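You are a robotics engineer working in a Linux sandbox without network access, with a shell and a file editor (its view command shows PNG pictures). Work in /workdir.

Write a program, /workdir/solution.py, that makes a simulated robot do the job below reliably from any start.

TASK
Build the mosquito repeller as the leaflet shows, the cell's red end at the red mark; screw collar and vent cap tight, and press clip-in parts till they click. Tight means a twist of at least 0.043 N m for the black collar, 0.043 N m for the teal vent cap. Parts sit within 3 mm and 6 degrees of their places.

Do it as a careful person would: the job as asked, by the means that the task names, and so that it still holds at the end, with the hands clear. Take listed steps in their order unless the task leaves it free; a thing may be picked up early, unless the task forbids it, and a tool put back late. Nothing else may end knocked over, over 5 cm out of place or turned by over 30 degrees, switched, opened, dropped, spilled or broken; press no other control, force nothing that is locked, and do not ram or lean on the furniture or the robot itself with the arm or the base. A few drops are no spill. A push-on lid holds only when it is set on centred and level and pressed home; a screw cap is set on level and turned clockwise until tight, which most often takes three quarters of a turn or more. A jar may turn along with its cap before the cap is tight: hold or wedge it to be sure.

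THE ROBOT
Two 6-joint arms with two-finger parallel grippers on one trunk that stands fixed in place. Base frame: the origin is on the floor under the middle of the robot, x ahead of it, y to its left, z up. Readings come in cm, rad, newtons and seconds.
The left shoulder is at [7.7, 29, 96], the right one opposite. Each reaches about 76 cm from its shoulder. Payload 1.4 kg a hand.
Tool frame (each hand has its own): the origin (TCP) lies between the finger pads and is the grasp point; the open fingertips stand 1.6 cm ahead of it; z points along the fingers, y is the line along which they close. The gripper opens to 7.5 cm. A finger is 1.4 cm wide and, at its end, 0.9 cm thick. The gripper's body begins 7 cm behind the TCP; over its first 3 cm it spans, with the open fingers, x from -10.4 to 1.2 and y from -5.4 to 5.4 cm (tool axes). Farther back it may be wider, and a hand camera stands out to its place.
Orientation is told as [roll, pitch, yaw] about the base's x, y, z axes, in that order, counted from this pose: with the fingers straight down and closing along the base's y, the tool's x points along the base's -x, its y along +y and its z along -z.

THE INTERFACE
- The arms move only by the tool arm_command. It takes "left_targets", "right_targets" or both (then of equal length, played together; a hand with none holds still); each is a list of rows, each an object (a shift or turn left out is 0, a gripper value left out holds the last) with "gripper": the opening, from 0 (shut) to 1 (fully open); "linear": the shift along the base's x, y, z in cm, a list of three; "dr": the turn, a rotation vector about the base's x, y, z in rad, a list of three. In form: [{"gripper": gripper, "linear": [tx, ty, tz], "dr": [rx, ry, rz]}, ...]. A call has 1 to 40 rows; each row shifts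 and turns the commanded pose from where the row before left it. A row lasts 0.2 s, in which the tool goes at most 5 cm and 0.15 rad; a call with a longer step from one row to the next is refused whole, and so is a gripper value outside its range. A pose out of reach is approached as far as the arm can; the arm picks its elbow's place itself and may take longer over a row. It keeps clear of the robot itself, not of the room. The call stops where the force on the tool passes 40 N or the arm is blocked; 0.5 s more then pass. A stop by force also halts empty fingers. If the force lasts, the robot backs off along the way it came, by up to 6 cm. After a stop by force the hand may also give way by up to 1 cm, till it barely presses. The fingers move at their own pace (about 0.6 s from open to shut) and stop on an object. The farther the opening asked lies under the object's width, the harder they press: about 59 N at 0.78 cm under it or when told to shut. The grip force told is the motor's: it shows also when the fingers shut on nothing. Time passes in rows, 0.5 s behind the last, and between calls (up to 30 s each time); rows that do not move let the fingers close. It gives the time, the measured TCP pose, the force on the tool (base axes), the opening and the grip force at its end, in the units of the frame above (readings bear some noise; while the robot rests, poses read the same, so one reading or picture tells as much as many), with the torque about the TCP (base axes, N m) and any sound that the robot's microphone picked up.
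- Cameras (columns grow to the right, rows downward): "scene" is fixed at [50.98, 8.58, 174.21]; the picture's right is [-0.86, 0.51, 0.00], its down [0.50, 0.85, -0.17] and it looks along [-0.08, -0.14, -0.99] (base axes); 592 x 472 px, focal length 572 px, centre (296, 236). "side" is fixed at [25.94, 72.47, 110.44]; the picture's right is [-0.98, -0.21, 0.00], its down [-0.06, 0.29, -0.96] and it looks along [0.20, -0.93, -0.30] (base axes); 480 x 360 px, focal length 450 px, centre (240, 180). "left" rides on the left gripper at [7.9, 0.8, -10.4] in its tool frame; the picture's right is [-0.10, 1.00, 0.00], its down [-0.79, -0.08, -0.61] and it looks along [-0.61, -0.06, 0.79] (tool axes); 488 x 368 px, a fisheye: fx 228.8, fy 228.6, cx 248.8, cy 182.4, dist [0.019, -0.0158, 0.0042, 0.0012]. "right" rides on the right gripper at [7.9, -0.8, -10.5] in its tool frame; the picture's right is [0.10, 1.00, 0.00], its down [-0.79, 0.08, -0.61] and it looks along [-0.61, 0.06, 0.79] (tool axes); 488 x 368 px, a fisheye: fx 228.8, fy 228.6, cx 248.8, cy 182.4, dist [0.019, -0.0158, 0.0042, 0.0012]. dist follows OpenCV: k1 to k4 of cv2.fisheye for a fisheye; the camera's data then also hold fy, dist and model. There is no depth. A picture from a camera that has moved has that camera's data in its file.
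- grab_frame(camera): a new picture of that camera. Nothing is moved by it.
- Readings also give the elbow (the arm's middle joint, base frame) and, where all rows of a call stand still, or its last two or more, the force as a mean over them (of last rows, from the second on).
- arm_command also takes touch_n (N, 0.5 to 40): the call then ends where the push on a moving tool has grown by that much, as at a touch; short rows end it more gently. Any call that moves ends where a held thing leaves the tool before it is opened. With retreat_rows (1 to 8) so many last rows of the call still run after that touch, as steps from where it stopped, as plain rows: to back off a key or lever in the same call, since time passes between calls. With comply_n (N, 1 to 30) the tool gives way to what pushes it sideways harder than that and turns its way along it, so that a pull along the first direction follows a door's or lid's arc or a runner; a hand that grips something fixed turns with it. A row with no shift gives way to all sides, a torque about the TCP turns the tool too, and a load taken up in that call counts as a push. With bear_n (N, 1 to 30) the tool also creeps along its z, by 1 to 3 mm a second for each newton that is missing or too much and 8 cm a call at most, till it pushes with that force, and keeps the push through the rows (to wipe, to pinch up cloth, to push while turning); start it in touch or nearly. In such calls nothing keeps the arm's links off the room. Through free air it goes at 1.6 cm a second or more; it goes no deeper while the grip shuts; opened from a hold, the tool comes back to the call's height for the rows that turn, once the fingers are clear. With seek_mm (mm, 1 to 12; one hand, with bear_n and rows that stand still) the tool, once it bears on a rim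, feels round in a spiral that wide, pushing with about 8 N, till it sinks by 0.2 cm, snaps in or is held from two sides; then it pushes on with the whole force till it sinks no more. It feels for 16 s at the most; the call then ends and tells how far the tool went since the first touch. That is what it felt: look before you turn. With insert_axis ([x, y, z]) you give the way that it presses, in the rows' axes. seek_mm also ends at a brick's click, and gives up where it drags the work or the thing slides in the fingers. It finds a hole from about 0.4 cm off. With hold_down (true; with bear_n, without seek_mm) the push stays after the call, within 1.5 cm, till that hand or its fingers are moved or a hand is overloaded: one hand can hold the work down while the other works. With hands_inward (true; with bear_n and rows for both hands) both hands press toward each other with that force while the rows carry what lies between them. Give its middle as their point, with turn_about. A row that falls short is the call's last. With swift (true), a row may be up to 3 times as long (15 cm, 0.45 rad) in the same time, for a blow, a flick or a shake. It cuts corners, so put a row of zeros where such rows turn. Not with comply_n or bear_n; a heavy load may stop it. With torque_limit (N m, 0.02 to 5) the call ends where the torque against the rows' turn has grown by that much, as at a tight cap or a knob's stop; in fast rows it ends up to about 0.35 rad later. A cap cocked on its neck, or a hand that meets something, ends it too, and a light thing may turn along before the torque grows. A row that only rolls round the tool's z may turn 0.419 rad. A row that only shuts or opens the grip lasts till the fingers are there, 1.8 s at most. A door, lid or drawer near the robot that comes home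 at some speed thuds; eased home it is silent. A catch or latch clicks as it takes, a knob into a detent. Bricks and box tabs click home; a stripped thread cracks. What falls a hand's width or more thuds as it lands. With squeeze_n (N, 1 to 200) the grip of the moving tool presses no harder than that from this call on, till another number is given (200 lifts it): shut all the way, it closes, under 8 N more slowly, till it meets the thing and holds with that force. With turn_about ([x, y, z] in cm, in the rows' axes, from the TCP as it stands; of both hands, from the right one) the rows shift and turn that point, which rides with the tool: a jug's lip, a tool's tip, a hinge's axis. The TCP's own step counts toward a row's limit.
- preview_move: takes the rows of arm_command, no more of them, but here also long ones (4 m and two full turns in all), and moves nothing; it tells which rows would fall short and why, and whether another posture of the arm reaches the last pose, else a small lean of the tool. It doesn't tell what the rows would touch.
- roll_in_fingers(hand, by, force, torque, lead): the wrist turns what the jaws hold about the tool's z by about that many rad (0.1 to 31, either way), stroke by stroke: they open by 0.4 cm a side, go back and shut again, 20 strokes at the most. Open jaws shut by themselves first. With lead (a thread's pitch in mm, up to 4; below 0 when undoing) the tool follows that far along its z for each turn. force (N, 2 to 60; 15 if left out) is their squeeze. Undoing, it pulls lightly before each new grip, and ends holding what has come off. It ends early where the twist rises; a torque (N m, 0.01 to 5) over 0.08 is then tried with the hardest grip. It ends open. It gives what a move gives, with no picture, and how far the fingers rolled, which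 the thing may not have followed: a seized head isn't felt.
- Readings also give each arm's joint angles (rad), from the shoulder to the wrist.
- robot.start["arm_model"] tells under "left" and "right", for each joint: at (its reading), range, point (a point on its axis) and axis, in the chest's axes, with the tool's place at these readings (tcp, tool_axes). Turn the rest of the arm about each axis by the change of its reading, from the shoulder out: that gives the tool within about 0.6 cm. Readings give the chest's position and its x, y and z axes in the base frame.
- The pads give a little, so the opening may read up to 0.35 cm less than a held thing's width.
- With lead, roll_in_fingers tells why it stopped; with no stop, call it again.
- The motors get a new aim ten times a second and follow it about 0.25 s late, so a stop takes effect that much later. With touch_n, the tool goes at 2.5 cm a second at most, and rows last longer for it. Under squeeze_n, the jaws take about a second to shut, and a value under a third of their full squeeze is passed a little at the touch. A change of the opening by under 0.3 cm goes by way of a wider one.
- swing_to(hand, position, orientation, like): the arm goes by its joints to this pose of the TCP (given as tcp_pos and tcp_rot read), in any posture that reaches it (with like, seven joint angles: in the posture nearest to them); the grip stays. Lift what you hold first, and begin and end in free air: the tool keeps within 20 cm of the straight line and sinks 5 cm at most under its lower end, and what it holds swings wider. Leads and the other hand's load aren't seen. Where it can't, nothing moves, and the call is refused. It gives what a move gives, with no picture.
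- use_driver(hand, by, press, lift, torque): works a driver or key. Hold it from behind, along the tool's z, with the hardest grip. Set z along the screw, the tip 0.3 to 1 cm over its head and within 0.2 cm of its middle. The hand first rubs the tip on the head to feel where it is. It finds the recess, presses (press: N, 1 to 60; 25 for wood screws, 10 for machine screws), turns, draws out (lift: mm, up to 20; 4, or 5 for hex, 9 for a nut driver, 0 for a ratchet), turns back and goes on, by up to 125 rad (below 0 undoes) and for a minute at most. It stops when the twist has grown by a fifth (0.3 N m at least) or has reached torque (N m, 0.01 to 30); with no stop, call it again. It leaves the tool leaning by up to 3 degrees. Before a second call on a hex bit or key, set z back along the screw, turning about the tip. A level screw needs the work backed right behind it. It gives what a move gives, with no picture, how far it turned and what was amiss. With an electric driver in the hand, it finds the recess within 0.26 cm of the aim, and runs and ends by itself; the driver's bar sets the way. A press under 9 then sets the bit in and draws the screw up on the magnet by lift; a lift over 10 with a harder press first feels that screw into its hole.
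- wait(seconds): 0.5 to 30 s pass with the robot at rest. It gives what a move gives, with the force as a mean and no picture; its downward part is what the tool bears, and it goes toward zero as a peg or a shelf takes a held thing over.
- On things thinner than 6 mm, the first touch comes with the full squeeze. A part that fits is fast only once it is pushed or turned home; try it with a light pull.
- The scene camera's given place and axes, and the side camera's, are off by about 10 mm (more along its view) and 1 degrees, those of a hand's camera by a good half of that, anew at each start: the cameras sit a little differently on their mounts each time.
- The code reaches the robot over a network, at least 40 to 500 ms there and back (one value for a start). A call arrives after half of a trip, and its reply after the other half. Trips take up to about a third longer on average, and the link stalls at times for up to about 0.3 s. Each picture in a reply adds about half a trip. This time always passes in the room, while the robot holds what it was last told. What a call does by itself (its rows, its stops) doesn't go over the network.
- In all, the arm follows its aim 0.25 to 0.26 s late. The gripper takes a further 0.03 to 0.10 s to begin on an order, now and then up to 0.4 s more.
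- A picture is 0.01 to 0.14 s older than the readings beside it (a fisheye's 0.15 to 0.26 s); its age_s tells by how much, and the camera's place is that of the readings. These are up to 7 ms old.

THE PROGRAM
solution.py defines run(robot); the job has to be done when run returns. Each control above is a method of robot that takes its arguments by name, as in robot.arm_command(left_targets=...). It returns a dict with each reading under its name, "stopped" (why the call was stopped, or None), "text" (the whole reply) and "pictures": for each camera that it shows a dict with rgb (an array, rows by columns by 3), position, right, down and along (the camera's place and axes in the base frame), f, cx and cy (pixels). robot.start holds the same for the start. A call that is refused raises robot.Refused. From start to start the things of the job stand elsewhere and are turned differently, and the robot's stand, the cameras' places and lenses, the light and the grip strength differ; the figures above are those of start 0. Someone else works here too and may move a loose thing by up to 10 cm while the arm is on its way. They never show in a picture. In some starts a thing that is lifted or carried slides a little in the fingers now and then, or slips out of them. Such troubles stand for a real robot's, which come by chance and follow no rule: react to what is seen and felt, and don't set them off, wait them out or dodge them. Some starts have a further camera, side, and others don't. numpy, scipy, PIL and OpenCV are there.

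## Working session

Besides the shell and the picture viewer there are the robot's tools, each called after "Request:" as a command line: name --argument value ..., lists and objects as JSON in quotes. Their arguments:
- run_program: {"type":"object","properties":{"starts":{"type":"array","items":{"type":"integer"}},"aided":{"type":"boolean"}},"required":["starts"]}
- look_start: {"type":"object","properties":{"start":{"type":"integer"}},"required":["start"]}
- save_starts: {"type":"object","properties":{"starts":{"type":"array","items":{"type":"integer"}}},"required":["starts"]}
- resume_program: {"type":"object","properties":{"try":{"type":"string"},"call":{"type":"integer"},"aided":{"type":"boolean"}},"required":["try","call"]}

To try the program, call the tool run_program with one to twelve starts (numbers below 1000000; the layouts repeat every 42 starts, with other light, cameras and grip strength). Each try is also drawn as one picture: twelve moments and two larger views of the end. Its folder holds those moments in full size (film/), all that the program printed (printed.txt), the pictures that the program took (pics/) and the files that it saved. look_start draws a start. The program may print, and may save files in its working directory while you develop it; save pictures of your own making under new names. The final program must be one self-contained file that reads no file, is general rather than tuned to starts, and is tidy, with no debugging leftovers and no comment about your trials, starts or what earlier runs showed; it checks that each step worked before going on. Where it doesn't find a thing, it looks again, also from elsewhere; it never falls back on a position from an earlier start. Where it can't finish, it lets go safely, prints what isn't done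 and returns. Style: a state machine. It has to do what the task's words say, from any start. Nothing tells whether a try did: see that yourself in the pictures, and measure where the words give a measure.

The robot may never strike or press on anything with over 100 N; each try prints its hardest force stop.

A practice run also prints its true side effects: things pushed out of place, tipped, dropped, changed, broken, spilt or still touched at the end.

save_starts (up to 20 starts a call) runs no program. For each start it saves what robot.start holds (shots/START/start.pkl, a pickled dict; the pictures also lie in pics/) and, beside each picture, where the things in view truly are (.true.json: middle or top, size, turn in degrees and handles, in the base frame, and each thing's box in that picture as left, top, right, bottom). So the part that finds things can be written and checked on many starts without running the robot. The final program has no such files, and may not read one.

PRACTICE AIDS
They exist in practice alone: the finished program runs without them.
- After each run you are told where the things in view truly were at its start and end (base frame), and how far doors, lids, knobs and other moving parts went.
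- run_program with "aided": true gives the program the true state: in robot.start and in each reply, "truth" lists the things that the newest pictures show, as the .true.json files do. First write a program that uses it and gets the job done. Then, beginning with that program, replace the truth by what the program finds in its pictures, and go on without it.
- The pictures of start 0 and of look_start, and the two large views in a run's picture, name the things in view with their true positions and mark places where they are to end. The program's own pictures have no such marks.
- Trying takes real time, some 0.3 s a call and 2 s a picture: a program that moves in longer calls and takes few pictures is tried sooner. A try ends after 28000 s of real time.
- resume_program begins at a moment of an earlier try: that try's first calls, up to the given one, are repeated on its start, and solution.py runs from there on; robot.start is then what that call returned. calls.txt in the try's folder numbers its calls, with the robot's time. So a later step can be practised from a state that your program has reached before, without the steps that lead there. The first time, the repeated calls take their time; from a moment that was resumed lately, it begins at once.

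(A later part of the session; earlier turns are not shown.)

```bash
cd /workdir; cat src/f_hand.py src/j_bench.py
```

```text
# ---------------------------------------------------------------- a hand with its camera

FINGER_OUTLINE = np.array([(-5.638, 0.261, -4.361), (-1.791, 0.013, 0.064), (-0.542, 0.036, 1.6), (0.547, 0.036, 1.6),
                           (0.547, 0.312, 1.6), (0.634, 0.744, -1.195), (0.749, 2.163, -4.886), (0.769, 2.31, -5.54)])
FINGER_OUTWARD = [-EY, -EY, EZ - EY, EZ, EY, EY, EY]
BODY_ROW = 262
ROUGH, FINE = (12, 9, 7, 5, 4, 3, 2, 2), (6, 4, 3, 2, 2)


def finger_outlines(opening):
    return [((FINGER_OUTLINE + [0, opening / 2, 0]) * [1, side, 1], np.array([1, side, 1])) for side in (-1, 1)]


def pad_evidence(view, cameras, margin):
    """How well the pad's rim, bluer inside than out, fits these camera poses (in the pad's frame)."""
    blue = np.log((view.image[..., 2] + 5) / (view.image[..., 0] + 5))
    rim = np.array([(s, t)[::k] for s in (-1, 1) for t in np.linspace(-0.92, 0.92, 12) for k in (-1, 1)])
    outward = np.trunc(rim)
    facing = ((cameras[:, None, :2, 3] - rim * PAD_HALF) * outward).sum(2) > 0
    uv = []
    for d, z in ((-margin, PAD_TOP), (margin, np.where(facing, 0, PAD_TOP)[..., None])):
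        X = np.c_[rim * PAD_HALF + d * outward, [0] * len(rim)] + z * EZ
        uv.append(view.pixels((X - cameras[:, None, :3, 3]) @ cameras[:, :3, :3]))
    contrast = np.clip(view.sample(uv[0], blue) - view.sample(uv[1], blue) - 0.3, -0.3, 0.6)
    return (contrast * view.shows(uv[0]) * view.shows(uv[1])).sum(1)


def likely_cameras(view, pad):
    """Camera poses from which the pad looks as it does, by a search that narrows step by step."""
    rng, root = np.random.default_rng(0), np.linalg.cholesky(view.cov)
    best = np.zeros((1, 6))
    for scale, margin in ((1.3, 1.6), (0.6, 1.1), (0.35, 0.7), (0.2, 0.45), (0.1, 0.3), (0.05, 0.25)):
        tries = np.vstack([best, best[rng.integers(len(best), size=2000)] + scale * rng.normal(size=(2000, 6))])
        d = tries @ root.T
        cameras = pose(Rotation.from_rotvec(d[:, 3:]).as_matrix() @ view.T[:3, :3], view.eye + d[:, :3])
        order = np.argsort(0.05 * (tries ** 2).sum(1) - pad_evidence(view, inverse(pad.T) @ cameras, margin))
        best = tries[order[:30]]
    return cameras[order[:30:6]]


def table_grid(low, high, step):
    x, y = np.meshgrid(*(np.arange(a, b + 1e-6, step) for a, b in zip(low, high)), indexing="ij")
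    return np.stack([x, y, TABLE + 0 * x], -1)


class Hand(Arm):
    """An arm that knows where its camera is and finds its way over the table."""

    def __init__(self, robot, name, sounds):
        super().__init__(robot, name, sounds)
        self.held, self.taken, self.touch, self.span, self.opening = None, None, None, 0.0, self.OPEN
        self.white, self.whites = np.ones(3), []
        picture = robot.start["pictures"][name]
        self.mount = inverse(self.chain.forward(self.u)) @ View(picture).T
        self.fit_mount(picture)

    def fit_mount(self, picture):
        """Finds the camera's true place on the hand from the outline of the fingers."""
        shape = Shape(BLACK, 0.25)
        for outline, mirror in finger_outlines(self.width):
            for a, b, outward in zip(outline, outline[1:], FINGER_OUTWARD):
                facing = unit(self.mount[:3, 3] - a)
                shape.line(a, b, facing, facing, outward * mirror, DARK)
        fingers, told, best = Thing("fingers", np.eye(4), shape=shape), View(picture, self.mount), 0
        told.free[BODY_ROW:] = 0
        for shift in product((-0.7, 0, 0.7), repeat=3):
            view = told.moved(shifted(told.T, shift))
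            view.cov = spread(*[0.6] * 3, *[0.005] * 3)
            matched = adjust([view], [fingers], [view], [], ROUGH)["fingers"][0]
            if matched > best:
                best, self.mount = matched, view.T

    def view_of(self, picture):
        view = View(picture, self.mount)
        for outline, _ in finger_outlines(self.width):
            polygon = np.rint(view.project(outline)).astype(np.int32)
            polygon = np.vstack([polygon, [(polygon[-1, 0], 368), (polygon[0, 0], 368)]])
            cv2.polylines(cv2.fillPoly(view.free, [polygon], 0), [polygon], True, 0, 5)
        view.free[BODY_ROW:, 60:-60] = 0
        view.T, view.white = self.tool @ self.mount, self.white
        view.sensitivity = self.cal.sensitivity(self.u, view.eye - self.cal.x[15:18])
        view.cov = view.sensitivity @ self.cal.P @ view.sensitivity.T + spread(*[0.01] * 3, *[0.0005] * 3)
        return view

    def snap(self):
        """A view taken with the arm at rest."""
        self.read(self.robot.wait(seconds=0.5))
        return self.view_of(self.robot.grab_frame(camera=self.name)["pictures"][self.name])

    def locate(self, view, landmarks, scene):
        """Fits the view to the pad and other landmarks; False if they don't look as expected."""
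        expected = view.T

        def fit(start):
            trial = view.moved(expected)
            return *sum(adjust([trial], landmarks, [trial], scene, FINE, [start]).values()), trial

        searched = nudged(expected, -best_nudge(view, landmarks, scene, view.eye, view.cov + spread(*[0.15] * 3, 0, 0, 0)))
        fits = [fit(expected), fit(searched)]
        if all(matched < 0.45 * seen for matched, seen, _ in fits) or np.trace(view.cov[3:, 3:]) > 0.02 ** 2:
            fits += map(fit, likely_cameras(view, landmarks[0]))
        matched, seen, best = max(fits, key=lambda f: f[0] - 0.3 * f[1])
        change = gap(best.T, expected)
        if matched < max(12, 0.35 * seen) or change @ np.linalg.solve(view.cov, change) > 60:
            return False
        view.T = best.T
        return True

    def take(self, name, T):
        """Notes a part between the fingers, at pose T in the tool frame."""
        self.held, self.taken, self.touch, self.span = Thing(name, T), T, None, self.width

    @property
    def emptied(self):
        return self.width < 0.75 * self.span - 0.1

    def check_grip(self, view, scene):
        """Fits the held part to a view, in the tool frame.

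        A small part's size is a poor cue to its distance; a point at which it has touched something is a good one.
        """
        if self.emptied:
            raise Trouble(f"the {PARTS[self.held.name].title} has slipped out of the fingers")
        name, radius, own = self.held.name, self.held.shape.radius, view.moved(self.mount)
        scene = [Thing(thing.name, inverse(self.tool) @ thing.T) for thing in scene if thing.base or thing.name == "foot"]

        def fit(start, touch=None):
            anchor, depth = (EZ, min(0.12, 0.05 * radius ** 2)) if touch is None else (touch, 0.01)
            ray, pivot = unit(anchor - own.eye), lever(start[:3, 3] - anchor)
            cov = spread(0.01, 0.04, 0.01, 0.002, 0.06 if radius < 1.5 else 0.012, 0.002)
            for direction, sigma in ((cross(ray, EY), 0.1), (ray, depth)):
                cov[:3, :3] += sigma ** 2 * np.outer(direction, direction)
            trial = Thing(name, start, pivot @ cov @ pivot.T)
            adjust([own], [trial], [trial], scene, FINE)
            trial.rating = rating(trial, [own], scene)
            return trial

        self.held = fit(self.taken, self.touch)
        if self.held.rating < SURE:
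            swings = (0, -QUARTER, QUARTER, np.pi) if radius < 3 else (0,)
            slid = max((fit(self.slid_pose(own, swing)) for swing in swings), key=lambda trial: trial.rating)
            if slid.rating > max(self.held.rating + 0.2, FOUND):
                self.held, self.taken, self.touch = slid, slid.T, None

    def slid_pose(self, own, swing):
        """The held part's pose if it has slid down between the fingers, or swung in them by about this much."""
        down, search = unit(-self.tool[2, :3] * [1, 0, 1]), Search(self.held.name, [own], [])
        middle, R = apply(self.taken, self.held.shape.middle), about(1, swing)
        start = pose(R, middle - R @ middle) @ self.taken

        def poses(p):
            R = about(1, p[:, 2])
            return pose(R, EZ - R @ EZ + np.outer(p[:, 0], down) + np.outer(p[:, 1], cross(down, EY))) @ start

        sigma = np.array([0.25 * self.held.shape.radius, 0.04, 0.2])
        return search.climb(poses, np.zeros(3), sigma, [(300, 1), (150, 1), (80, 1), (50, 1)])[1]

    def touched(self, point, rise):
        """A touch has shown that a point of the held part stands this much higher than it seemed to the camera."""
        ray = point - self.mount[:3, 3]
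        shift = ray * rise / (self.tool[2, :3] @ ray)
        self.taken = self.held.T = shifted(self.held.T, shift)
        self.touch = point + shift

    @property
    def load_points(self):
        if not self.held:
            return ()
        shape = self.held.shape
        return apply(self.held.T, np.vstack([shape.corners, shape.skin[::1 + len(shape.skin) // 150, :3]]))

    def line_to(self, T, start=None, step=1.5):
        """Joint waypoints along a straight line."""
        start = self.tool if start is None else start
        d = gap(T, start)
        n = int(max(norm(d[:3]) / step, norm(d[3:]) / 0.08)) + 1
        return [self.cal.joints_for(nudged(start, d * k / n)) for k in range(1, n + 1)]

    def clear_above(self, T, relief, opening):
        """The lowest pose straight above T from which the hand can travel."""
        poses = shifted(np.tile(T, (29, 1, 1)), np.outer(np.arange(29) / 2, EZ))
        poses = poses[:max(1, np.argmin(np.r_[self.cal.solve(poses)[1] > 0.01, False]))]
        return poses[np.argmax(np.r_[relief.wide_room(poses[:-1], opening, self.load_points) > 1.2, True])]

    def slide(self, T, step=1.0, **options):
        self.follow(self.line_to(T, step=step), **options)

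    def travel(self, T, relief, opening=None):
        """Goes up, over everything on the way, and straight down to T."""
        opening = self.opening if opening is None else opening
        widest = self.width if self.held else max(opening, self.width)
        leave, arrive = self.clear_above(self.tool, relief, self.width), self.clear_above(T, relief, widest)
        a, b = self.cal.joints_for(leave), self.cal.joints_for(arrive)
        least = min(1.0, *relief.wide_room(np.array([leave, arrive]), widest, self.load_points)) - 0.3
        s, ways = np.linspace(0, 1, 61)[:, None], []
        for lift in np.arange(0, 0.7, 0.06):
            arch = np.minimum(1, 4 * np.minimum(s, 1 - s)) * lift * np.array([0, -1, 0, 0.5, 0, 0])
            path = np.clip(a + (b - a) * np.clip(s * 1.4 - 0.2, 0, 1) + arch, self.chain.low, self.chain.high)
            tools = shifted(self.chain.forward(path + self.cal.x[:6]), self.cal.x[15:18])
            ways.append((relief.wide_room(tools, widest, self.load_points).min(), path))
            if ways[-1][0] > least:
                break
        room, path = max(ways, key=lambda way: way[0])
        if room < min(least, 0) - 0.5:
            raise Trouble(f"there is no free way for the {self.name} hand")
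        length = np.r_[0, np.cumsum(np.abs(np.diff(path, axis=0) / [0.08, 0.08, 0.1, 0.1, 0.1, 0.13]).max(1) + 1e-6)]
        marks = length[-1] * (1 - (1 - np.linspace(0, 1, int(1.3 * length[-1]) + 2)[1:]) ** 1.3)
        path = np.array([np.interp(marks, length, column) for column in path.T]).T
        if norm(gap(leave, self.tool)) > 0.1:
            self.slide(leave, 1.5)
        self.opening = opening
        descent = self.line_to(T, arrive, 1.0) if norm(gap(T, arrive)) > 0.1 else []
        self.follow([*path, *[b] * bool(descent), *descent], None if self.held else opening)

    def vantage(self, point, distance, relief, bearing=0.0, slant=0.45):
        """A tool pose from which the camera sees the point well, from about this side."""
        away = point - self.chain.base
        bearings, slants, distances = (g.ravel() for g in np.meshgrid(
            np.arange(-1.6, 1.61, 0.2), np.arange(0.15, 1.2, 0.1), distance * np.array([1, 1.15, 1.35, 1.6, 2])))
        turn = about(2, np.arctan2(away[1], away[0]) + bearings)
        ahead = np.arctan2(-self.mount[0, 2], self.mount[2, 2])
        R = turn @ about(1, ahead - slants - 0.3) @ DOWN
        eye = point - distances[:, None] * (turn @ about(1, -slants) @ -EZ)
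        T = pose(R, eye - R @ self.mount[:3, 3])
        cost = np.abs(bearings - bearing) + 2 * np.abs(slants - slant) + 3 * (distances / distance - 1)
        sight = point + (eye - point)[:, None] * np.linspace(0.2, 1, 12)[:, None]
        cost += 5 * (relief.height(sight, relief.exact) > sight[..., 2]).any(1)
        cost += 100 * ((self.cal.solve(T)[1] < 0.06) | (relief.wide_room(T, self.OPEN, self.load_points) < 1.3))
        return T[cost.argmin()], cost.min()

    def park(self, relief):
        u = np.array([0.55 * np.sign(self.chain.base[1]), 0.15, 0.15, -0.3, 0, 0])
        if np.abs(u - self.u).max() > 0.1:
            self.travel(self.cal.true_pose(u), relief)

    def open_to(self, opening):
        self.held, self.opening = None, min(opening, self.OPEN)
        self.grip(self.opening)


# ---------------------------------------------------------------- what is where

LYING_STILL = spread(0.15, 0.15, 0.005, 0.001, 0.001, 0.03)
SURVEY = {"right": [((-2, -8), 0), ((-1, -20), -0.6), ((-2, -2), 0.5), ((1, -16), 0.4)],
          "left": [((-2, 8), 0), ((-3, 26), 0.3), ((-2, 2), -0.4), ((1, 22), -0.7)]}
SIDES = (((-0.6, 0.45), (0.6, 0.7)), ((1.3, 0.45), (-1.3, 0.8)), ((0, 0.9), (0, 0.2)))      # bearing and slant of views


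class Bench:
    """The things on the table, as the hands' cameras have seen them. The pad fixes the frame."""

    def __init__(self, robot):
        self.sounds = []
        self.hands = [Hand(robot, name, self.sounds) for name in ("left", "right")]
        self.things, self.lost, self.views = {"trunk": Thing("trunk", np.eye(4))}, {}, []
        views = [hand.view_of(robot.start["pictures"][hand.name]) for hand in self.hands]
        self.place_pad(views + [View(robot.start["pictures"]["scene"])])
        self.lost, self.sought = {name: None for name in PARTS}, set()

    def place_pad(self, views):
        grid = table_grid((25, -35), (65, 20), 1)
        maps = [pad_evidence(view, shifted(np.tile(view.T, (grid.size // 3, 1, 1)), -grid.reshape(-1, 3)), 1.6) for view in views]
        total = sum(cv2.dilate(m.reshape(grid.shape[:2]), np.ones((5, 5))) for m in maps)
        self.pad = self.things["pad"] = Thing("pad", pose(t=grid.reshape(-1, 3)[cv2.GaussianBlur(total, (0, 0), 1.5).argmax()]))
        self.things["leaflet"] = Thing("leaflet", pose(about(1, -0.94), (12.8, 9.5, 0)), base=self.pad)

    @property
    def scene(self):
        return list(self.things.values())

    def relief(self, *without):
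        """The heights to keep above; where a lost part may be, that is its own height."""
        things, blanket = [thing for thing in self.scene if thing.name not in without], 0
        for name, place in self.lost.items():
            height = np.ptp(SHAPES[name].corners[:, 2]) + PAD_TOP
            if place is None:
                blanket = max(blanket, min(height, 9))
            else:
                things.append(Thing("area", pose(t=(*place[:2], TABLE)), shape=Shape(WOOD, 9).drum(13, 0, height)))
        return Relief(things, blanket)

    def use(self, hand):
        """Gets the other hand out of the way."""
        for other in self.hands:
            if other is not hand:
                other.park(self.relief())

    def place(self, found):
        """Notes where a part is; what is fitted to it goes along."""
        self.lost.pop(found.name, None)
        self.sought.discard(found.name)
        for thing in self.scene:
            if thing.base and thing.base.name == found.name:
                thing.base = found
        self.things[found.name] = found

    def lose(self, name):
        self.lost[name] = self.things.pop(name).middle

    def look(self, hand, name=None):
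        """Takes a picture and fits the camera, the held part and the things in view to it.

        Returns the view; the named part gets a rating of how well it was seen.
        """
        view = hand.snap()
        if hand.held:
            hand.check_grip(view, self.scene)
            view = view.without([Thing(hand.held.name, view.T @ inverse(hand.mount) @ hand.held.T)], 5)
        expected, prior, scene = view.T, view.cov, self.scene
        near = [thing for thing in scene if thing.name in PARTS and norm(thing.middle - view.eye) < 32
                and view.shows(view.project(apply(thing.T, thing.shape.corners))).mean() > 0.2]
        located = hand.locate(view, [self.pad, *near], scene)
        if name in self.things:
            target = self.things[name].base or self.things[name]
            target.cov = target.cov + spread(0.3, 0.3, 0, 0, 0, 0.05)
            group = [thing for thing in scene if target in (thing, thing.base)]
            start = nudged(target.T, best_nudge(view, group, scene, target.T[:3, 3], target.cov))
            adjust([view], group, [target], scene, FINE[1:], [start])
        if located:
            loose = [thing for thing in scene if thing.name in PARTS and not thing.base and any(thing in (t, t.base) for t in near)]
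            for thing in loose:
                thing.cov = LYING_STILL.copy() if thing.level else thing.cov + spread(*[0.1] * 3, *[0.02] * 3)
            start, view.T = view.T, expected
            adjust([view], [self.pad, *near], [view, *loose], scene, (3, 2, 2), [start])
            hand.cal.learn(view.sensitivity, prior, gap(view.T, expected), view.cov + spread(*[0.02] * 3, *[0.001] * 3))
            self.balance(hand, view)
            self.views = [*self.views[-11:], view]
        if name in self.things:
            self.things[name].rating = rating(self.things[name], [view], scene)
        return view

    def measure(self, name, views):
        """A fitted part as the views show it, and how far its highest end stands above its place."""
        home, scene = self.things[name], self.scene
        pivot = lever(home.T[:3, 3] - home.middle)
        cov = pivot @ spread(0.04, 0.04, 0.3, 0.05, 0.05, 0.01) @ pivot.T
        fits = [Thing(name, home.T, cov) for _ in range(2)]
        for seen, step in zip(fits, (np.zeros(6), best_nudge(views[-1], [home], scene, home.T[:3, 3], cov))):
            adjust(views, [seen], [seen], scene, FINE[2:], [nudged(home.T, step)])
            seen.rating = rating(seen, views, scene)
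        best = fits[1] if fits[1].rating > fits[0].rating + 0.15 else fits[0]
        ends = np.outer(home.shape.corners[:, 2], EZ)
        return best, (apply(best.T, ends) - apply(home.T, ends))[:, 2].max()

    def check_around(self, view, point, needed=None):
        """Gives up the places of loose parts near a point that the view does not confirm."""
        strays = {needed} if needed and self.things[needed].rating < FOUND and not self.things[needed].base else set()
        for thing in self.scene if view in self.views else ():
            if thing.name in PARTS and not thing.base and norm(thing.middle[:2] - point[:2]) < 20:
                shown = view.skin(thing, self.scene)[2].sum()
                if shown > max(40, 0.4 * view.skin(thing, [], masked=False)[2].sum()) and rating(thing, [view], self.scene) < 0.1:
                    strays.add(thing.name)
        for name in strays:
            self.lose(name)
        if strays:
            self.views = [view]
            raise Trouble("no longer in its place: " + ", ".join(PARTS[name].title for name in strays))

    def balance(self, hand, view):
        """Takes the pad's colour as the camera's grey."""
        uv = view.skin(self.pad, self.scene)[0]
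        if len(uv) > 300 and len(hand.whites) < 6:
            hand.whites.append(np.median(view.sample(uv), 0))
            hand.white[:] = np.median(hand.whites, 0)
            for old in self.views:
                old.maps.pop("colours", None)

    def look_at(self, hand, point, distance, name=None, **where):
        relief = self.relief()
        T, cost = hand.vantage(point, distance, relief, **where)
        if cost < 100:
            self.use(hand)
            hand.travel(T, relief)
            self.look(hand, name)

    def nearest_hand(self, point):
        return min(self.hands, key=lambda hand: norm(point - hand.chain.base) + 15 * bool(hand.held))

    def search(self, name, grid):
        """Looks for a part in the recent views and keeps it if it is found."""
        found, foot = [], self.things.get("foot")
        for platform in (self.pad, foot) if self.views else ():
            if platform is self.pad or foot and name != "foot" and over(foot, grid, -1).any() and not (found and found[0].rating > FOUND):
                found = sorted(found + Search(name, self.views, self.scene, platform).run(grid), key=lambda thing: -thing.rating)
        if found and found[0].rating > FOUND:
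            rivals = [thing.rating for thing in found if name != "wick" and thing.T[:3, 2] @ found[0].T[:3, 2] < 0.95]
            found[0].lead = found[0].rating - max(rivals, default=0)
            self.place(found[0])
        elif name in self.things:
            self.lose(name)
        return found[0] if found else None

    def survey(self, turn=0.0):
        """Looks over the whole table and searches it for the parts that are lost."""
        self.views, centre = [], self.pad.T[:3, 3]
        for hand in reversed(self.hands):
            for offset, bearing in SURVEY[hand.name]:
                self.look_at(hand, centre + [*offset, 0], 33, bearing=bearing + turn)
        grid, guesses = table_grid(centre[:2] - [16, 34], centre[:2] + [13, 42], 0.4), {}
        for name in [name for name in PARTS if name in self.lost]:
            guesses[name] = self.search(name, grid)
        for name, guess in guesses.items():
            if name in self.lost and guess:
                self.lost[name] = guess.middle

    def look_around(self, point, distance, turn=0.0, name=None, sides=SIDES[0]):
        """Looks at a place from two sides."""
        hand = self.nearest_hand(point)
        for bearing, slant in sides:
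            self.look_at(hand, point, distance, name, bearing=bearing + wrap(turn, 1.5), slant=slant)

    def inspect(self, name, point, reach, distance, turn=0.0):
        """Searches a place for a part with fresh views, and goes closer and further round while its pose is in doubt."""
        self.views = []
        for sides in SIDES:
            self.look_around(point, distance, turn, sides=sides)
            found = self.search(name, table_grid(point[:2] - reach, point[:2] + reach, 0.3))
            if not found or found.rating < 0.1 or found.rating > SURE and found.lead > 0.2:
                break
            point, reach, distance = found.middle, 2, 14 + found.shape.radius

    def find_lost(self, turn, needed):
        """Looks for lost parts around where they were, and for those that are needed now all over the table."""
        for name, place in list(self.lost.items()):
            if place is not None and (name in needed or name not in self.sought):
                self.sought.add(name)
                self.inspect(name, place, 13, 27, turn)
        if set(needed) & set(self.lost):
            self.survey(wrap(turn + 0.3, 1.2))
```

View /workdir/start0/pics/000_scene.png

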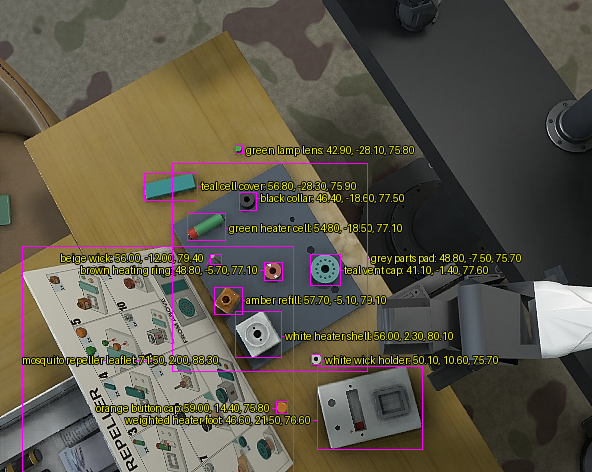

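```bash
cd /workdir; cat src/e_room.py src/i_plan.py; sed -n 85,181p src/c_shapes.py
```

```text
# ---------------------------------------------------------------- room for the hands

def finger_side(z):
    """A finger's least x and its thickness, at z in the tool frame."""
    return (np.interp(z, [-5.2, -4.6, -3.7, -2.5, 0.1, 1.6], [-10, -8, -6, -4.5, -1.8, -0.6]),
            np.interp(z, [-7, -4.9, -1.2, 1.6], [2.6, 2.2, 0.9, 0.9]))


def hand_points(least, most):
    """Points that the fingers' ends sweep between two openings, and points on the rest of the hand (tool frame)."""
    def level(z, xs, ys):
        back, thick = finger_side(z)
        return product(np.linspace(back, 0.6, xs), np.outer([-1, 1], np.linspace(least / 2, most / 2 + thick, ys)).flat, [z])

    ends = [point for z, xs in ((1.6, 3), (0.8, 3), (-0.4, 3), (-1.6, 4), (-2.7, 5)) for point in level(z, xs, 3)]
    rest = [*(point for z in (-3.7, -4.5, -5.2) for point in level(z, 4, 2)),
            *product(np.linspace(-10.4, 1.2, 6), np.linspace(-5.4, 5.4, 6), [-7]),
            *product([-10.4, 1.2], np.linspace(-5.4, 5.4, 5), [-10]),
            *[(x, y, z) for x, z in ((3, -10.6), (5.5, -10.6), (8, -10.2), (10.3, -10.6)) for y in (-2, 0, 2)],
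            *product([-9, 0], [-4, 0, 4], [-13, -16, -19, -22, -25])]
    return np.array(ends), np.array(rest)


class Relief:
    """Height maps of the table and what stands on it, grown by a fine and a coarse margin."""

    CELL, ORIGIN, SIZE = 0.125, np.array([5.0, -70.0]), (640, 1120)

    def __init__(self, things, blanket=0.0):
        top = np.full(self.SIZE, TABLE + blanket, np.float32)
        x, y = (self.ORIGIN[k] + self.CELL * np.arange(self.SIZE[k]) for k in range(2))
        for thing in things:
            if thing.name == "pad":
                ahead, aside = x - thing.middle[0], y - thing.middle[1]
                leaflet = np.outer(np.clip((ahead - 12) * 1.45, 0, 28), np.abs(aside - 9.5) < 22.5)
                top = np.maximum(top, (TABLE + leaflet).astype(np.float32))
            for hull in thing.shape.hulls if thing.name != "leaflet" else ():
                X = apply(thing.T, hull)
                outline = cv2.convexHull(((X[:, :2] - self.ORIGIN) / self.CELL * 16).astype(np.int32)[:, ::-1])
                inside = cv2.fillConvexPoly(np.zeros(self.SIZE, np.uint8), outline, 1, shift=4) > 0
                top[inside] = np.maximum(top[inside], X[:, 2].max())
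        self.exact = top
        self.fine, self.coarse = (cv2.dilate(top, cv2.getStructuringElement(cv2.MORPH_ELLIPSE, (n, n))) for n in (5, 19))

    def height(self, X, top):
        i = np.clip(np.rint((X[..., :2] - self.ORIGIN) / self.CELL).astype(int), 0, np.array(self.SIZE) - 1)
        return top[i[..., 0], i[..., 1]]

    def above(self, T, points, top):
        X = points @ np.swapaxes(T[..., :3, :3], -1, -2) + T[..., None, :3, 3]
        return (X[..., 2] - self.height(X, top)).min(-1)

    def close_room(self, T, least, most, tight=False):
        """Room under the fingers at work; the hand's body must keep a wider berth."""
        fingers, body = hand_points(least, most)
        return np.minimum(self.above(T, fingers, self.exact if tight else self.fine), self.above(T, body, self.coarse) - 0.3)

    def wide_room(self, T, opening, load=()):
        """Room under the hand and its load when under way."""
        return self.above(T, np.vstack([*hand_points(opening, opening), np.reshape(load, (-1, 3))]), self.coarse)


# ---------------------------------------------------------------- planning grips

FINGERTIP = 1.6
YAWS = np.arange(16) * np.pi / 8
SLACK = np.pi / 18      # a part that is let go at this tilt falls onto its base


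def between_fingers(tools, points):
    """For each tool pose: which points lie in front of the fingers' faces."""
    x, _, z = np.moveaxis((points - tools[..., None, :3, 3]) @ tools[..., :3, :3], -1, 0)
    return (z < FINGERTIP - 0.1) & (z > -1.5) & (x < 0.55) & (x > finger_side(z)[0] + 0.15)


def tried_before(hand, tools, shunned):
    """The price for tool poses that are like grips (hand and tool pose) which have failed."""
    return sum(1.5 * (np.abs(tools - tool)[..., :3, :3].max((-1, -2)) < 0.45) for other, tool in shunned if other is hand)


def squared_up(name, T):
    """A round part's pose, turned about its own axis so that its y is level."""
    return T if PARTS[name].turns else T @ pose(about(2, np.arctan2(T[2, 1], T[2, 0])))


def aligned(name, T, like):
    """A round part's pose, turned about its own axis to be like another."""
    return T if PARTS[name].turns else pose(turn_onto(like[:3, 2], T[:3, 2]) @ like[:3, :3], T[:3, 3])


def gripped(name, T):
    """Where the shutting fingers put a part that had pose T in the tool frame."""
    R, by_ends = T[:3, :3], abs(T[1, 2]) > 0.8
    centre = SHAPES[name].middle if by_ends else PARTS[name].band[1] * EZ
    if by_ends or len(PARTS[name].widths) > 1:
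        across = R[:, np.abs(R[1]).argmax()]
        R = turn_onto(across, np.sign(across[1]) * EY) @ R
    else:
        R = turn_onto(R[:, 2], unit(R[:, 2] * [1, 0, 1])) @ R
    return pose(R, apply(T, centre) * [1, 0, 1] - R @ centre)


def like_turns(name):
    """The turns about its own axis that leave a part as it was."""
    return pose(about(2, YAWS[::len(YAWS) // PARTS[name].turns] if PARTS[name].turns else YAWS))


def seat_poses(name, carrier):
    return carrier.T @ PARTS[name].seat @ like_turns(name)


@dataclass
class Leg:
    """One grip by one hand, which takes a part to one of some equivalent poses."""
    hand: Hand
    grip: np.ndarray
    width: float
    goals: np.ndarray
    final: bool
    cost: float


class Planner:
    """Finds the cheapest way from where a part lies to its seat, setting it down three times at the most.

    Costs are kept for each hand, direction of closing and kind of grip (tilt, depth and offset).
    A bold planner also tries grips off the middle and close to other things.
    """

    def __init__(self, name, bench, bold=False):
        self.name, self.part, self.shape, self.bench, self.bold = name, PARTS[name], SHAPES[name], bench, bold
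        self.relief, part = bench.relief(name), self.part
        tilts, depths, offsets = (g.ravel() for g in np.meshgrid(
            np.arange(-18, 18) * np.pi / 18 if not bold else np.arange(-36, 36) * np.pi / 36,
            [-0.15, 0.05, 0.25, 0.45, 0.8, 1.5], [0, -0.3, 0.3] if bold else [0]))
        R = about(1, tilts) @ DOWN
        kinds = pose(R, part.band[1] * EZ + R[..., 2] * (depths - FINGERTIP)[:, None] + R[..., 0] * offsets[:, None])
        flank = np.outer(np.linspace(part.band[0], part.band[2], 40), EZ)
        contact = between_fingers(kinds, flank).mean(1) * (part.band[2] - part.band[0])
        contact = np.minimum(contact, 5 * np.maximum(depths, 0) + 2 * np.cos(tilts) ** 2)
        firm = contact > 0.28
        self.weakness = 0.5 / np.minimum(contact[firm], 1.6) + np.abs(offsets[firm])
        closings = YAWS if len(part.widths) == 1 else np.arange(4) * QUARTER
        self.widths = np.resize(part.widths, len(closings))
        self.grips = pose(about(2, closings))[:, None] @ kinds[firm]
        traits = np.c_[tilts, depths, offsets][firm]
        apart = [np.abs(wrap(traits[:, None] + [turn, 0, 0] - traits)).sum(2) for turn in (-SLACK, SLACK)]
        self.beside = [np.where(d.min(1) < 0.01, d.argmin(1), np.arange(len(d))) for d in apart]

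    def room(self, T, width, gap, tight=False):
        return np.concatenate([self.relief.close_room(batch, width, min(Arm.OPEN, width + gap), tight)
                               for batch in np.array_split(T, 1 + len(T) // 2000)])

    def costs(self, poses, lift, kinds=True, narrow=False, upright=2):
        """For part poses: the cost of each grip with each hand; infinite where it can't be done."""
        tool_z, tool_y = (np.einsum("pi,aki->pak", poses[:, 2, :3], self.grips[..., :3, k]) for k in (2, 1))
        high = (poses @ [0, 0, self.part.band[1], 1])[:, 2, None, None] > TABLE + 4
        likely = (np.abs(tool_y) < (0.75 if narrow else 0.3)) & (-tool_z > np.where(high, 0.1, 0.45)) & kinds
        cost = np.full((len(self.bench.hands), *likely.shape), np.inf, np.float32)
        for width in set(self.widths) - {np.inf}:
            at = np.nonzero(likely & (self.widths == width)[:, None])
            T = poses[at[0]] @ self.grips[at[1:]]
            reach = np.array([np.minimum(hand.cal.solve(T)[1], hand.cal.solve(shifted(T, lift * EZ))[1])
                              for hand in self.bench.hands])
            price, open_ = np.full(len(T), np.inf), reach.max(0) > 0.05
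            for gap, tight, extra in ((1.6, False, 0), (0.7, False, 0.5), (0.5, True, 1.5))[:1 + narrow + (narrow and self.bold)]:
                room = self.room(T[open_], width, gap, tight)
                price[open_] = np.where(room > 0.03, extra + 3 * np.maximum(0.3 - room, 0), np.inf)
                open_ &= np.isinf(price)
            price += upright * np.arccos(np.minimum(-tool_z[at], 1)) ** 2 + 4 * tool_y[at] ** 2
            for k in range(len(cost)):
                cost[(k, *at)] = np.where(reach[k] > 0.05, price + 3 * np.maximum(0.3 - reach[k], 0), np.inf)
        return cost

    def steady_rests(self):
        if self.name in ("cell", "wick"):
            return [LYING]
        return [rest for rest in self.part.rests if np.abs(rest[2]).max() > 0.99 and rest[2, 2] > -0.9]

    def stops(self, rests, *wishes):
        """Poses in which the part can be set down on a flat, free spot, some near given points, and a price for each."""
        pad = self.bench.pad.T[:3, 3]
        spots = (pad * [1, 1, 0] + table_grid((-10, -21), (8, 24), 1.0)).reshape(-1, 3)
        levels = self.relief.height(spots, self.relief.exact)
        around = self.relief.height(spots[:, None] + 4 * about(2, YAWS)[..., 0], self.relief.coarse)
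        crowd = (around - levels[:, None]).clip(0, 4).mean(1) + 99 * (levels > TABLE + PAD_TOP + 0.1)
        wishes = [(np.clip(pad[0], 33, 38), 0.3 * pad[1]), pad[:2] - [3, 5], *(point[:2] for point in wishes)]
        found = []
        for rest in rests:
            outline = self.shape.edges[::1 + len(self.shape.edges) // 60, :3]
            low = (outline @ rest[2]) < (outline @ rest[2]).min() + 0.4
            for yaw in YAWS if abs(rest[2, 2]) < 0.99 else YAWS[:8] if self.part.turns else [0]:
                poses = laid(self.shape, np.tile(about(2, yaw) @ rest, (len(spots), 1, 1)), spots, levels)
                X = outline @ poses[0, :3, :3].T + poses[:, None, :3, 3]
                free = self.relief.height(X, self.relief.coarse).max(1) < levels + 0.1
                free &= (over(self.bench.pad, X[:, low], 1.0) | (levels < TABLE + 0.1)[:, None]).all(1)
                free[free] = norm(X[free][:, low, None, :2] - pad[:2] - HOLLOWS, axis=3).min((1, 2), initial=9) > 1.3
                for wish in wishes:
                    price = norm(spots[:, :2] - wish, axis=1) + 4 * crowd + 99 * ~free
                    k = price.argmin()
                    if price[k] < 99:
                        found.append((squared_up(self.name, poses[k]), 0.2 * crowd[k] + 0.5 * (rest is not self.part.rests[0])))
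                        free &= norm(spots - spots[k], axis=1) > 3
        return np.array([T for T, _ in found]).reshape(-1, 4, 4), np.array([price for _, price in found])

    def any_turn(self, cost):
        """Costs where the part may be given any of its like turns."""
        if self.part.turns:
            return np.minimum(cost, np.roll(cost, len(self.widths) // 2, -2))
        return np.broadcast_to(cost.min(-2, keepdims=True), cost.shape)

    def homes(self, seats):
        """The cost of each grip at the seat. A screwed part needs room for strokes."""
        X = apply(seats[0], self.shape.skin[:, :3])
        lift = (self.relief.height(X, self.relief.exact) - X[:, 2]).max() + 1.5
        home = self.costs(shifted(seats[:1], self.part.spare * EZ), lift, narrow=True, upright=12)[:, 0]
        if self.part.fixing == SCREW:
            home = np.max([np.roll(home, k, 1) for k in range(4)], 0)
        return 2 * self.any_turn(home)

    def first_leg(self, shunned=()):
        """The next grip on the way to the seat, or None."""
        start = squared_up(self.name, self.bench.things[self.name].T)
        seats = seat_poses(self.name, self.bench.things[self.part.carrier])
        pick, home = self.costs(start[None], 3.0, narrow=True)[:, 0] + self.weakness, self.homes(seats)
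        for costs, hand in zip(pick, self.bench.hands):
            costs += tried_before(hand, start @ self.grips, shunned)
        options = [(pick + home, seats, True)]
        stops, here, there = (), start[:3, 3], seats[0, :3, 3]
        if (pick + home).min() > 4.5 and np.isfinite(pick).any():
            stops, prices = self.stops(self.steady_rests(), here, there, (here + there) / 2)
        if len(stops):
            useful = np.isfinite(pick).any((0, 1)) | np.isfinite(home).any((0, 1)) | (self.weakness < 1)
            take = self.any_turn(self.costs(stops, 3.0, useful | useful[self.beside].any(0)))
            put = np.minimum(take, np.minimum(*(take[..., k] for k in self.beside)) + 0.7)
            onward = (take + (home + self.weakness)[:, None]).min((0, 2, 3)) + prices + 3
            for _ in range(2):
                later = (put + onward[:, None, None]).min(1) + self.weakness
                onward = np.minimum(onward, (take + later[:, None]).min((0, 2, 3)) + prices + 4)
            k = ((pick[:, None] + put).min((0, 2, 3)) + onward).argmin()
            options.append((pick + put[:, k] + onward[k], stops[k] @ like_turns(self.name), False))
        cost, goals, final = min(options, key=lambda option: option[0].min())
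        if not np.isfinite(cost).any():
            return None
        h, a, k = np.unravel_index(cost.argmin(), cost.shape)
        return Leg(self.bench.hands[h], self.grips[a, k], self.widths[a], goals, final, cost.min())


def freeing_leg(name, bench, shunned=()):
    """Any pinch that gets a part out of a tight place, or None. It has no goal of its own."""
    T, shape, relief = squared_up(name, bench.things[name].T), SHAPES[name], bench.relief(name)
    X = apply(T, np.vstack([shape.skin[::1 + len(shape.skin) // 400, :3], shape.edges[shape.edges[:, 15] < SIDE, :3]]))
    tilts, depths, offsets = (g.ravel() for g in np.meshgrid(
        np.arange(-3, 6) * np.pi / 18, np.arange(-0.35, 0.36, 0.07) * np.ptp(X[:, 2]), np.arange(-0.6, 0.61, 0.2) * shape.radius))
    legs = []
    for axis, side, lean in product(T[:3, :3].T, (-1, 1), (0, -0.2, 0.2)):
        if abs(axis[2]) > 0.72:
            continue
        frame = about(2, np.arctan2(-side * axis[0], side * axis[1])) @ about(0, lean)
        R, y = frame @ about(1, tilts) @ DOWN, X @ frame[:, 1]
        tools = pose(R, X.mean(0) + np.c_[offsets, 0 * offsets, -depths] @ frame.T - FINGERTIP * R[..., 2])
        faced, shallower = (between_fingers(shifted(tools, rise * frame[:, 2]), X) for rise in (0, 0.2))
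        low, high, inner_low, inner_high = (sign * np.where(mask, sign * y, -999).max(1) for mask in (faced, shallower) for sign in (-1, 1))
        contacts = [faced & (np.abs(y - end[:, None]) < 0.08) for end in (low, high)]
        near, far = (mask @ X / np.maximum(mask.sum(1), 1)[:, None] for mask in contacts)
        skew, widths = angle_between(unit(far - near), frame[:, 1]), high - low
        firm = (skew < 0.5) & (inner_high - inner_low > np.maximum(widths - 0.15, 0.5)) & (widths < Arm.OPEN - 0.6)
        if not firm.any():
            continue
        tools = shifted(tools, np.outer((low + high) / 2 - tools[:, :3, 3] @ frame[:, 1], frame[:, 1]))[firm]
        least, most = widths[firm].min(), widths[firm].max()
        cost = (2 * tilts ** 2 + 2 * skew + np.abs(offsets) / shape.radius + 2 / (1 + np.minimum(*(mask.sum(1) for mask in contacts))))[firm]
        cost += 3 * abs(lean) + 99 * (relief.close_room(tools, least, most + 0.5, tight=True) < 0.03)
        cost += 1.5 * (relief.close_room(tools, least, most + 1.0) < 0.1)
        for hand in bench.hands:
            reach = np.minimum(hand.cal.solve(tools)[1], hand.cal.solve(shifted(tools, 3 * EZ))[1])
            total = cost + 3 * np.maximum(0.3 - reach, 0) + 99 * (reach < 0.05) + tried_before(hand, tools, shunned)
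            k = total.argmin()
            legs.append(Leg(hand, inverse(T) @ tools[k], widths[firm][k], None, False, total[k]))
    return min((leg for leg in legs if leg.cost < 99), key=lambda leg: leg.cost, default=None)


def better_place(bench):
    """A grip on the foot's socket and a shift that slide the foot to where the left hand works at ease, or None."""
    foot, hand, relief = bench.things["foot"], bench.hands[0], bench.relief("foot")

    def distance(shifts):
        marks = apply(foot.T, [(SOCKET_X, 0, 0), (0, 0, 0), (BAY_X - 2, 0, 0)])
        return norm((marks + shifts[:, None] - hand.chain.base)[..., :2], axis=2).max(1)

    shifts = (table_grid((-14, -4), (0, 16), 1.0) * [1, 1, 0]).reshape(-1, 3)
    rim = apply(foot.T, foot.shape.edges[::3, :3])
    ends, pad = rim + shifts[:, None], bench.pad.T[:3, 3]
    swept = rim + (shifts[:, None] * np.linspace(0.1, 1, 16)[:, None])[:, :, None]
    cost = np.maximum(distance(shifts) - 38, 0) + 0.2 * norm(shifts, axis=1)
    cost += 3 * (relief.height(swept[:, 4:], relief.coarse) > TABLE + 0.1).any((1, 2))
    cost += 99 * ((relief.height(swept, relief.fine) > TABLE + 0.1).any((1, 2))
                  | (ends[..., 0].min(1) < pad[0] - 15) | (ends[..., 1].mean(1) > pad[1] + 40))
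    shift = shifts[cost.argmin()]
    if cost.min() > 99 or distance(np.zeros((1, 3)))[0] < max(43, distance(shift[None])[0] + 2):
        return None
    closings, tilts = (g.ravel() for g in np.meshgrid(np.arange(4), np.arange(-3, 5) * np.pi / 18))
    R = about(2, closings * QUARTER) @ about(1, tilts) @ DOWN
    tips = [SOCKET_X, 0, FOOT_TOP + 0.15] + np.outer(0.6 * np.abs(np.sin(tilts)), EZ)
    tools, widths = foot.T @ pose(R, tips - FINGERTIP * R[..., 2]), np.where(closings % 2, 4.88, 4.26)
    reach = np.min([hand.cal.solve(shifted(tools, d))[1] for d in (0 * EZ, 3 * EZ, shift)], 0)
    room = np.min([relief.close_room(shifted(tools, share * shift), 4.2, 6.6) for share in (0, 0.5, 1)], 0)
    cost = 2 * tilts ** 2 + 3 * np.maximum(0.3 - reach, 0) + 99 * ((reach < 0.05) | (room < 0))
    k = cost.argmin()
    return Leg(hand, inverse(foot.T) @ tools[k], widths[k], shifted(foot.T, shift), False, cost[k]) if cost[k] < 99 else None


def pressing_leg(name, bench):
    """The hand and its pose for pressing on top of a fitted part with the fingertips, or None."""
    thing, opening, relief = bench.things[name], PARTS[name].straddle, bench.relief()
    yaws, tilts = (g.ravel() for g in np.meshgrid(YAWS, np.arange(-2, 4) * np.pi / 18))
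    R = about(2, yaws) @ about(1, tilts) @ DOWN
    grips = pose(R, thing.shape.corners[:, 2].max() * EZ - FINGERTIP * R[..., 2])
    tools = shifted(thing.T @ grips, 0.3 * EZ)
    room, legs = relief.close_room(tools, opening, opening, tight=True), []
    for hand in bench.hands:
        reach = np.minimum(hand.cal.solve(tools)[1], hand.cal.solve(shifted(tools, 3 * EZ))[1])
        cost = 8 * tilts ** 2 + 3 * np.maximum(0.3 - reach, 0) + 99 * ((reach < 0.05) | (room < -0.1))
        legs.append(Leg(hand, grips[cost.argmin()], opening, None, False, cost.min()))
    return min((leg for leg in legs if leg.cost < 99), key=lambda leg: leg.cost, default=None)


def likeliest_hole(misses, play):
    """Where a hole most likely is, given the offsets at which a part has caught on its rim and its play each way."""
    grid = table_grid((-0.4, -0.4), (0.4, 0.4), 0.02)[..., :2]
    odds = (1 + (norm(grid, axis=-1) / 0.12) ** 2) ** -2.5
    for miss in misses:
        odds *= 1 - 0.92 * np.exp(-0.5 * norm((grid - miss[:2]) / play, axis=-1) ** 4)
    return np.r_[grid.reshape(-1, 2)[cv2.GaussianBlur(odds, (0, 0), 2).argmax()], 0]
        if kind is not None:
            self.edge(centre + radius * rim, cross(EZ, rim), up * EZ, up * EZ, rim, kind)
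        self.skin[norm(self.skin[:, :3] - centre, axis=1) < radius + 0.05, 7] = UNKNOWN
        return self

    def patch(self, centre, u, v, kind=None, colour=UNKNOWN):
        """A rectangle with half sides u and v on the face whose normal is u x v."""
        centre, u, v = (np.array(a, float) for a in (centre, u, v))
        normal, offset = unit(cross(u, v)), self.skin[:, :3] - centre
        self.skin = self.skin[(np.abs(offset @ normal) > 0.02) | (np.abs(offset @ u) > u @ u + 0.05)
                              | (np.abs(offset @ v) > v @ v + 0.05)]
        s, t = np.meshgrid(*(1.5 * self.spaced(norm(a), self.step) - 0.75 for a in (u, v)))
        self.cover(centre + np.outer(s, u) + np.outer(t, v), normal, 4 * norm(u) * norm(v), colour)
        for a, b in ((u, v), (v, u), (-u, v), (-v, u)) if kind is not None else ():
            self.line(centre + a - b, centre + a + b, normal, normal, unit(a), kind)
        return self

    def outline(self, eye, stride=1):
        """Edge points as seen from one or many eyes: place, direction, outward side, kind, rim, shown."""
        edges, eye = self.edges[::stride], eye[..., None, :]
        points, along, face_a, face_b, outward = (edges[:, k:k + 3] for k in range(0, 15, 3))
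        kind, bulge = edges[:, 15].astype(int), edges[:, 16:]
        distance = np.sqrt(dot(eye - points, eye - points))[..., None]
        ray = (eye - points) / distance
        a, b = dot(face_a, ray), dot(face_b, ray)
        side = unit(cross(along, ray))
        side *= np.where(kind == SIDE, outward[:, 2], np.sign(dot(side, outward)))[..., None]
        sine = np.minimum(bulge / distance, 0.9)
        rim = (a * b < 0) | (kind == SIDE)
        shown = np.choose(kind, [np.maximum(a, b) > 0.04, rim, rim, a > 0.2, a > 0.2, np.minimum(a, b) > 0.2,
                                 rim | (a == b) & (a > 0.2)])
        points = points + bulge * (side * np.sqrt(1 - sine ** 2) + ray * sine)
        return points, along, side, kind, rim, shown & (np.abs(dot(along, ray)) < 0.97)

    def hides(self, points, eye):
        hidden = np.zeros(len(points), bool)
        for normals, offsets in self.solids:
            rate = (eye - points) @ normals.T + 1e-9
            t = (offsets - 0.03 - points @ normals.T) / rate
            hidden |= np.where(rate < 0, t, 0).max(1) < np.where(rate > 0, t, 1).min(1)
        return hidden


FOOT_TOP, SOCKET_X, BAY_X, LAMP_X = 2.42, -3.56, 2.25, 5.855
PAD_HALF, PAD_TOP = np.array([11.2, 14.5]), 1.4


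def pad_shape():
    """The pad is colder in colour than the wood around it, and lighter on top than at its sides."""
    shape = Shape(SLATE, 0.6).box((*-PAD_HALF, 0), (*PAD_HALF, PAD_TOP))
    rim = shape.edges[shape.edges[:, 5] == 0]
    rim[:, 14], rim[:, 15] = 0, COLD
    top = rim[rim[:, 2] > 1]
    top[:, 15] = LIGHT
    shape.edges = np.vstack([rim, top])
    return shape


def plug_shape(colour, head, stem, neck, top, rounding=0.0):
    return Shape(colour, 0.15).drum(head, neck, top, rounding).drum(stem, 0, neck, rounding, ends=(True, False))


def with_pins(shape, length, places):
    for x, y in places:
        shape.box((x - 0.14, y - 0.14, 0), (x + 0.14, y + 0.14, length), 0.1)
    return shape


SHAPES = {
    "trunk": Shape(BLACK, 20).box((-12, -44, 81), (17, 44, 86.5)),
    "leaflet": Shape(WHITE, 1.5).box((0, -21.5, -0.1), (33, 21.5, 0)),
    "pad": pad_shape(),
    "foot": Shape(WHITE, 0.4).box((-7.6, -5, 0), (7.6, 5, FOOT_TOP), 0.4)
    .box((SOCKET_X - 2.44, -2.13, FOOT_TOP - 0.2), (SOCKET_X + 2.44, 2.13, 3.2), colour=UNKNOWN)
    .patch((SOCKET_X, 0, 3.2), (1.86, 0, 0), (0, 1.57, 0), MARK)
    .patch((BAY_X, 0, FOOT_TOP), (0.96, 0, 0), (0, 3.31, 0), DARK)
    .hole(0.19, FOOT_TOP, BAY_X, 3.91).hole(0.19, FOOT_TOP, BAY_X, -3.91)
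    .hole(0.385, FOOT_TOP, LAMP_X, 2).hole(0.59, FOOT_TOP, LAMP_X, -2),
    "cell": Shape(GREEN, 0.25).drum(0.9, 0, 5.2, ends=(True, False))
    .drum(0.9, 5.2, 6.4, ends=(False, True), colour=RED).hole(0.8, 0, up=-1, kind=None),
    "cover": with_pins(Shape(TEAL, 0.3).box((-1.35, -4.4, 0.55), (1.35, 4.4, 1.9), 0.2)
                       .patch((0, 0, 0.55), (0, 4.15, 0), (1.08, 0, 0), DARK, TEAL), 0.55, [(0, -3.91), (0, 3.91)]),
    "lens": plug_shape(LIME, 0.62, 0.35, 0.62, 1.6, 0.1),
    "button": plug_shape(AMBER, 0.87, 0.56, 0.62, 1.6, 0.12),
    "refill": Shape(AMBER, 0.25).box((-1.8, -1.5, 0), (1.8, 1.5, 4.26), 0.46).drum(0.9, 4.2, 5.4).hole(0.567, 5.4)
    .patch((0, -1.5, 2.75), (1.2, 0, 0), (0, 0, 0.95), colour=WHITE).patch((0, 1.5, 2.75), (-1.2, 0, 0), (0, 0, 0.95), colour=WHITE),
    "holder": plug_shape(WHITE, 0.83, 0.54, 0.6, 1.4).hole(0.335, 1.4).hole(0.335, 0, up=-1),
    "collar": Shape(BLACK, 0.2).drum(1.29, 0, 2.2).hole(0.48, 2.2, kind=MARK).hole(1.0, 0, up=-1, kind=MARK),
    "wick": Shape(BEIGE, 0.3).drum(0.35, 0, 8.5),
    "shell": Shape(WHITE, 0.3).box((-2.8, -2.5, 0), (2.8, 2.5, 6.83), 0.12).drum(1.98, 6.8, 7.4)
    .patch((0, -2.5, 2.7), (0.45, 0, 0), (0, 0, 1.2), colour=AMBER).patch((0, 2.5, 2.7), (-0.45, 0, 0), (0, 0, 1.2), colour=AMBER)
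    .hole(1.69, 7.4, kind=MARK).patch((0, 0, 0), (0, 2.2, 0), (2.5, 0, 0), DARK),
    "ring": with_pins(Shape(BROWN, 0.2).drum(1.42, 0.42, 2.2).hole(0.53, 2.2).hole(0.53, 0.42, up=-1)
                      .patch((1.05, 0, 2.2), (0.3, 0, 0), (0, 0.2, 0), COLD)
                      .patch((-1.05, 0, 2.2), (0.3, 0, 0), (0, 0.2, 0), COLD), 0.42, [(-1, 0), (1, 0)]),
    "cap": Shape(TEAL, 0.25).drum(2.44, 0, 2.4).hole(0.64, 2.4, kind=MARK).hole(2.05, 0, up=-1),
}
```

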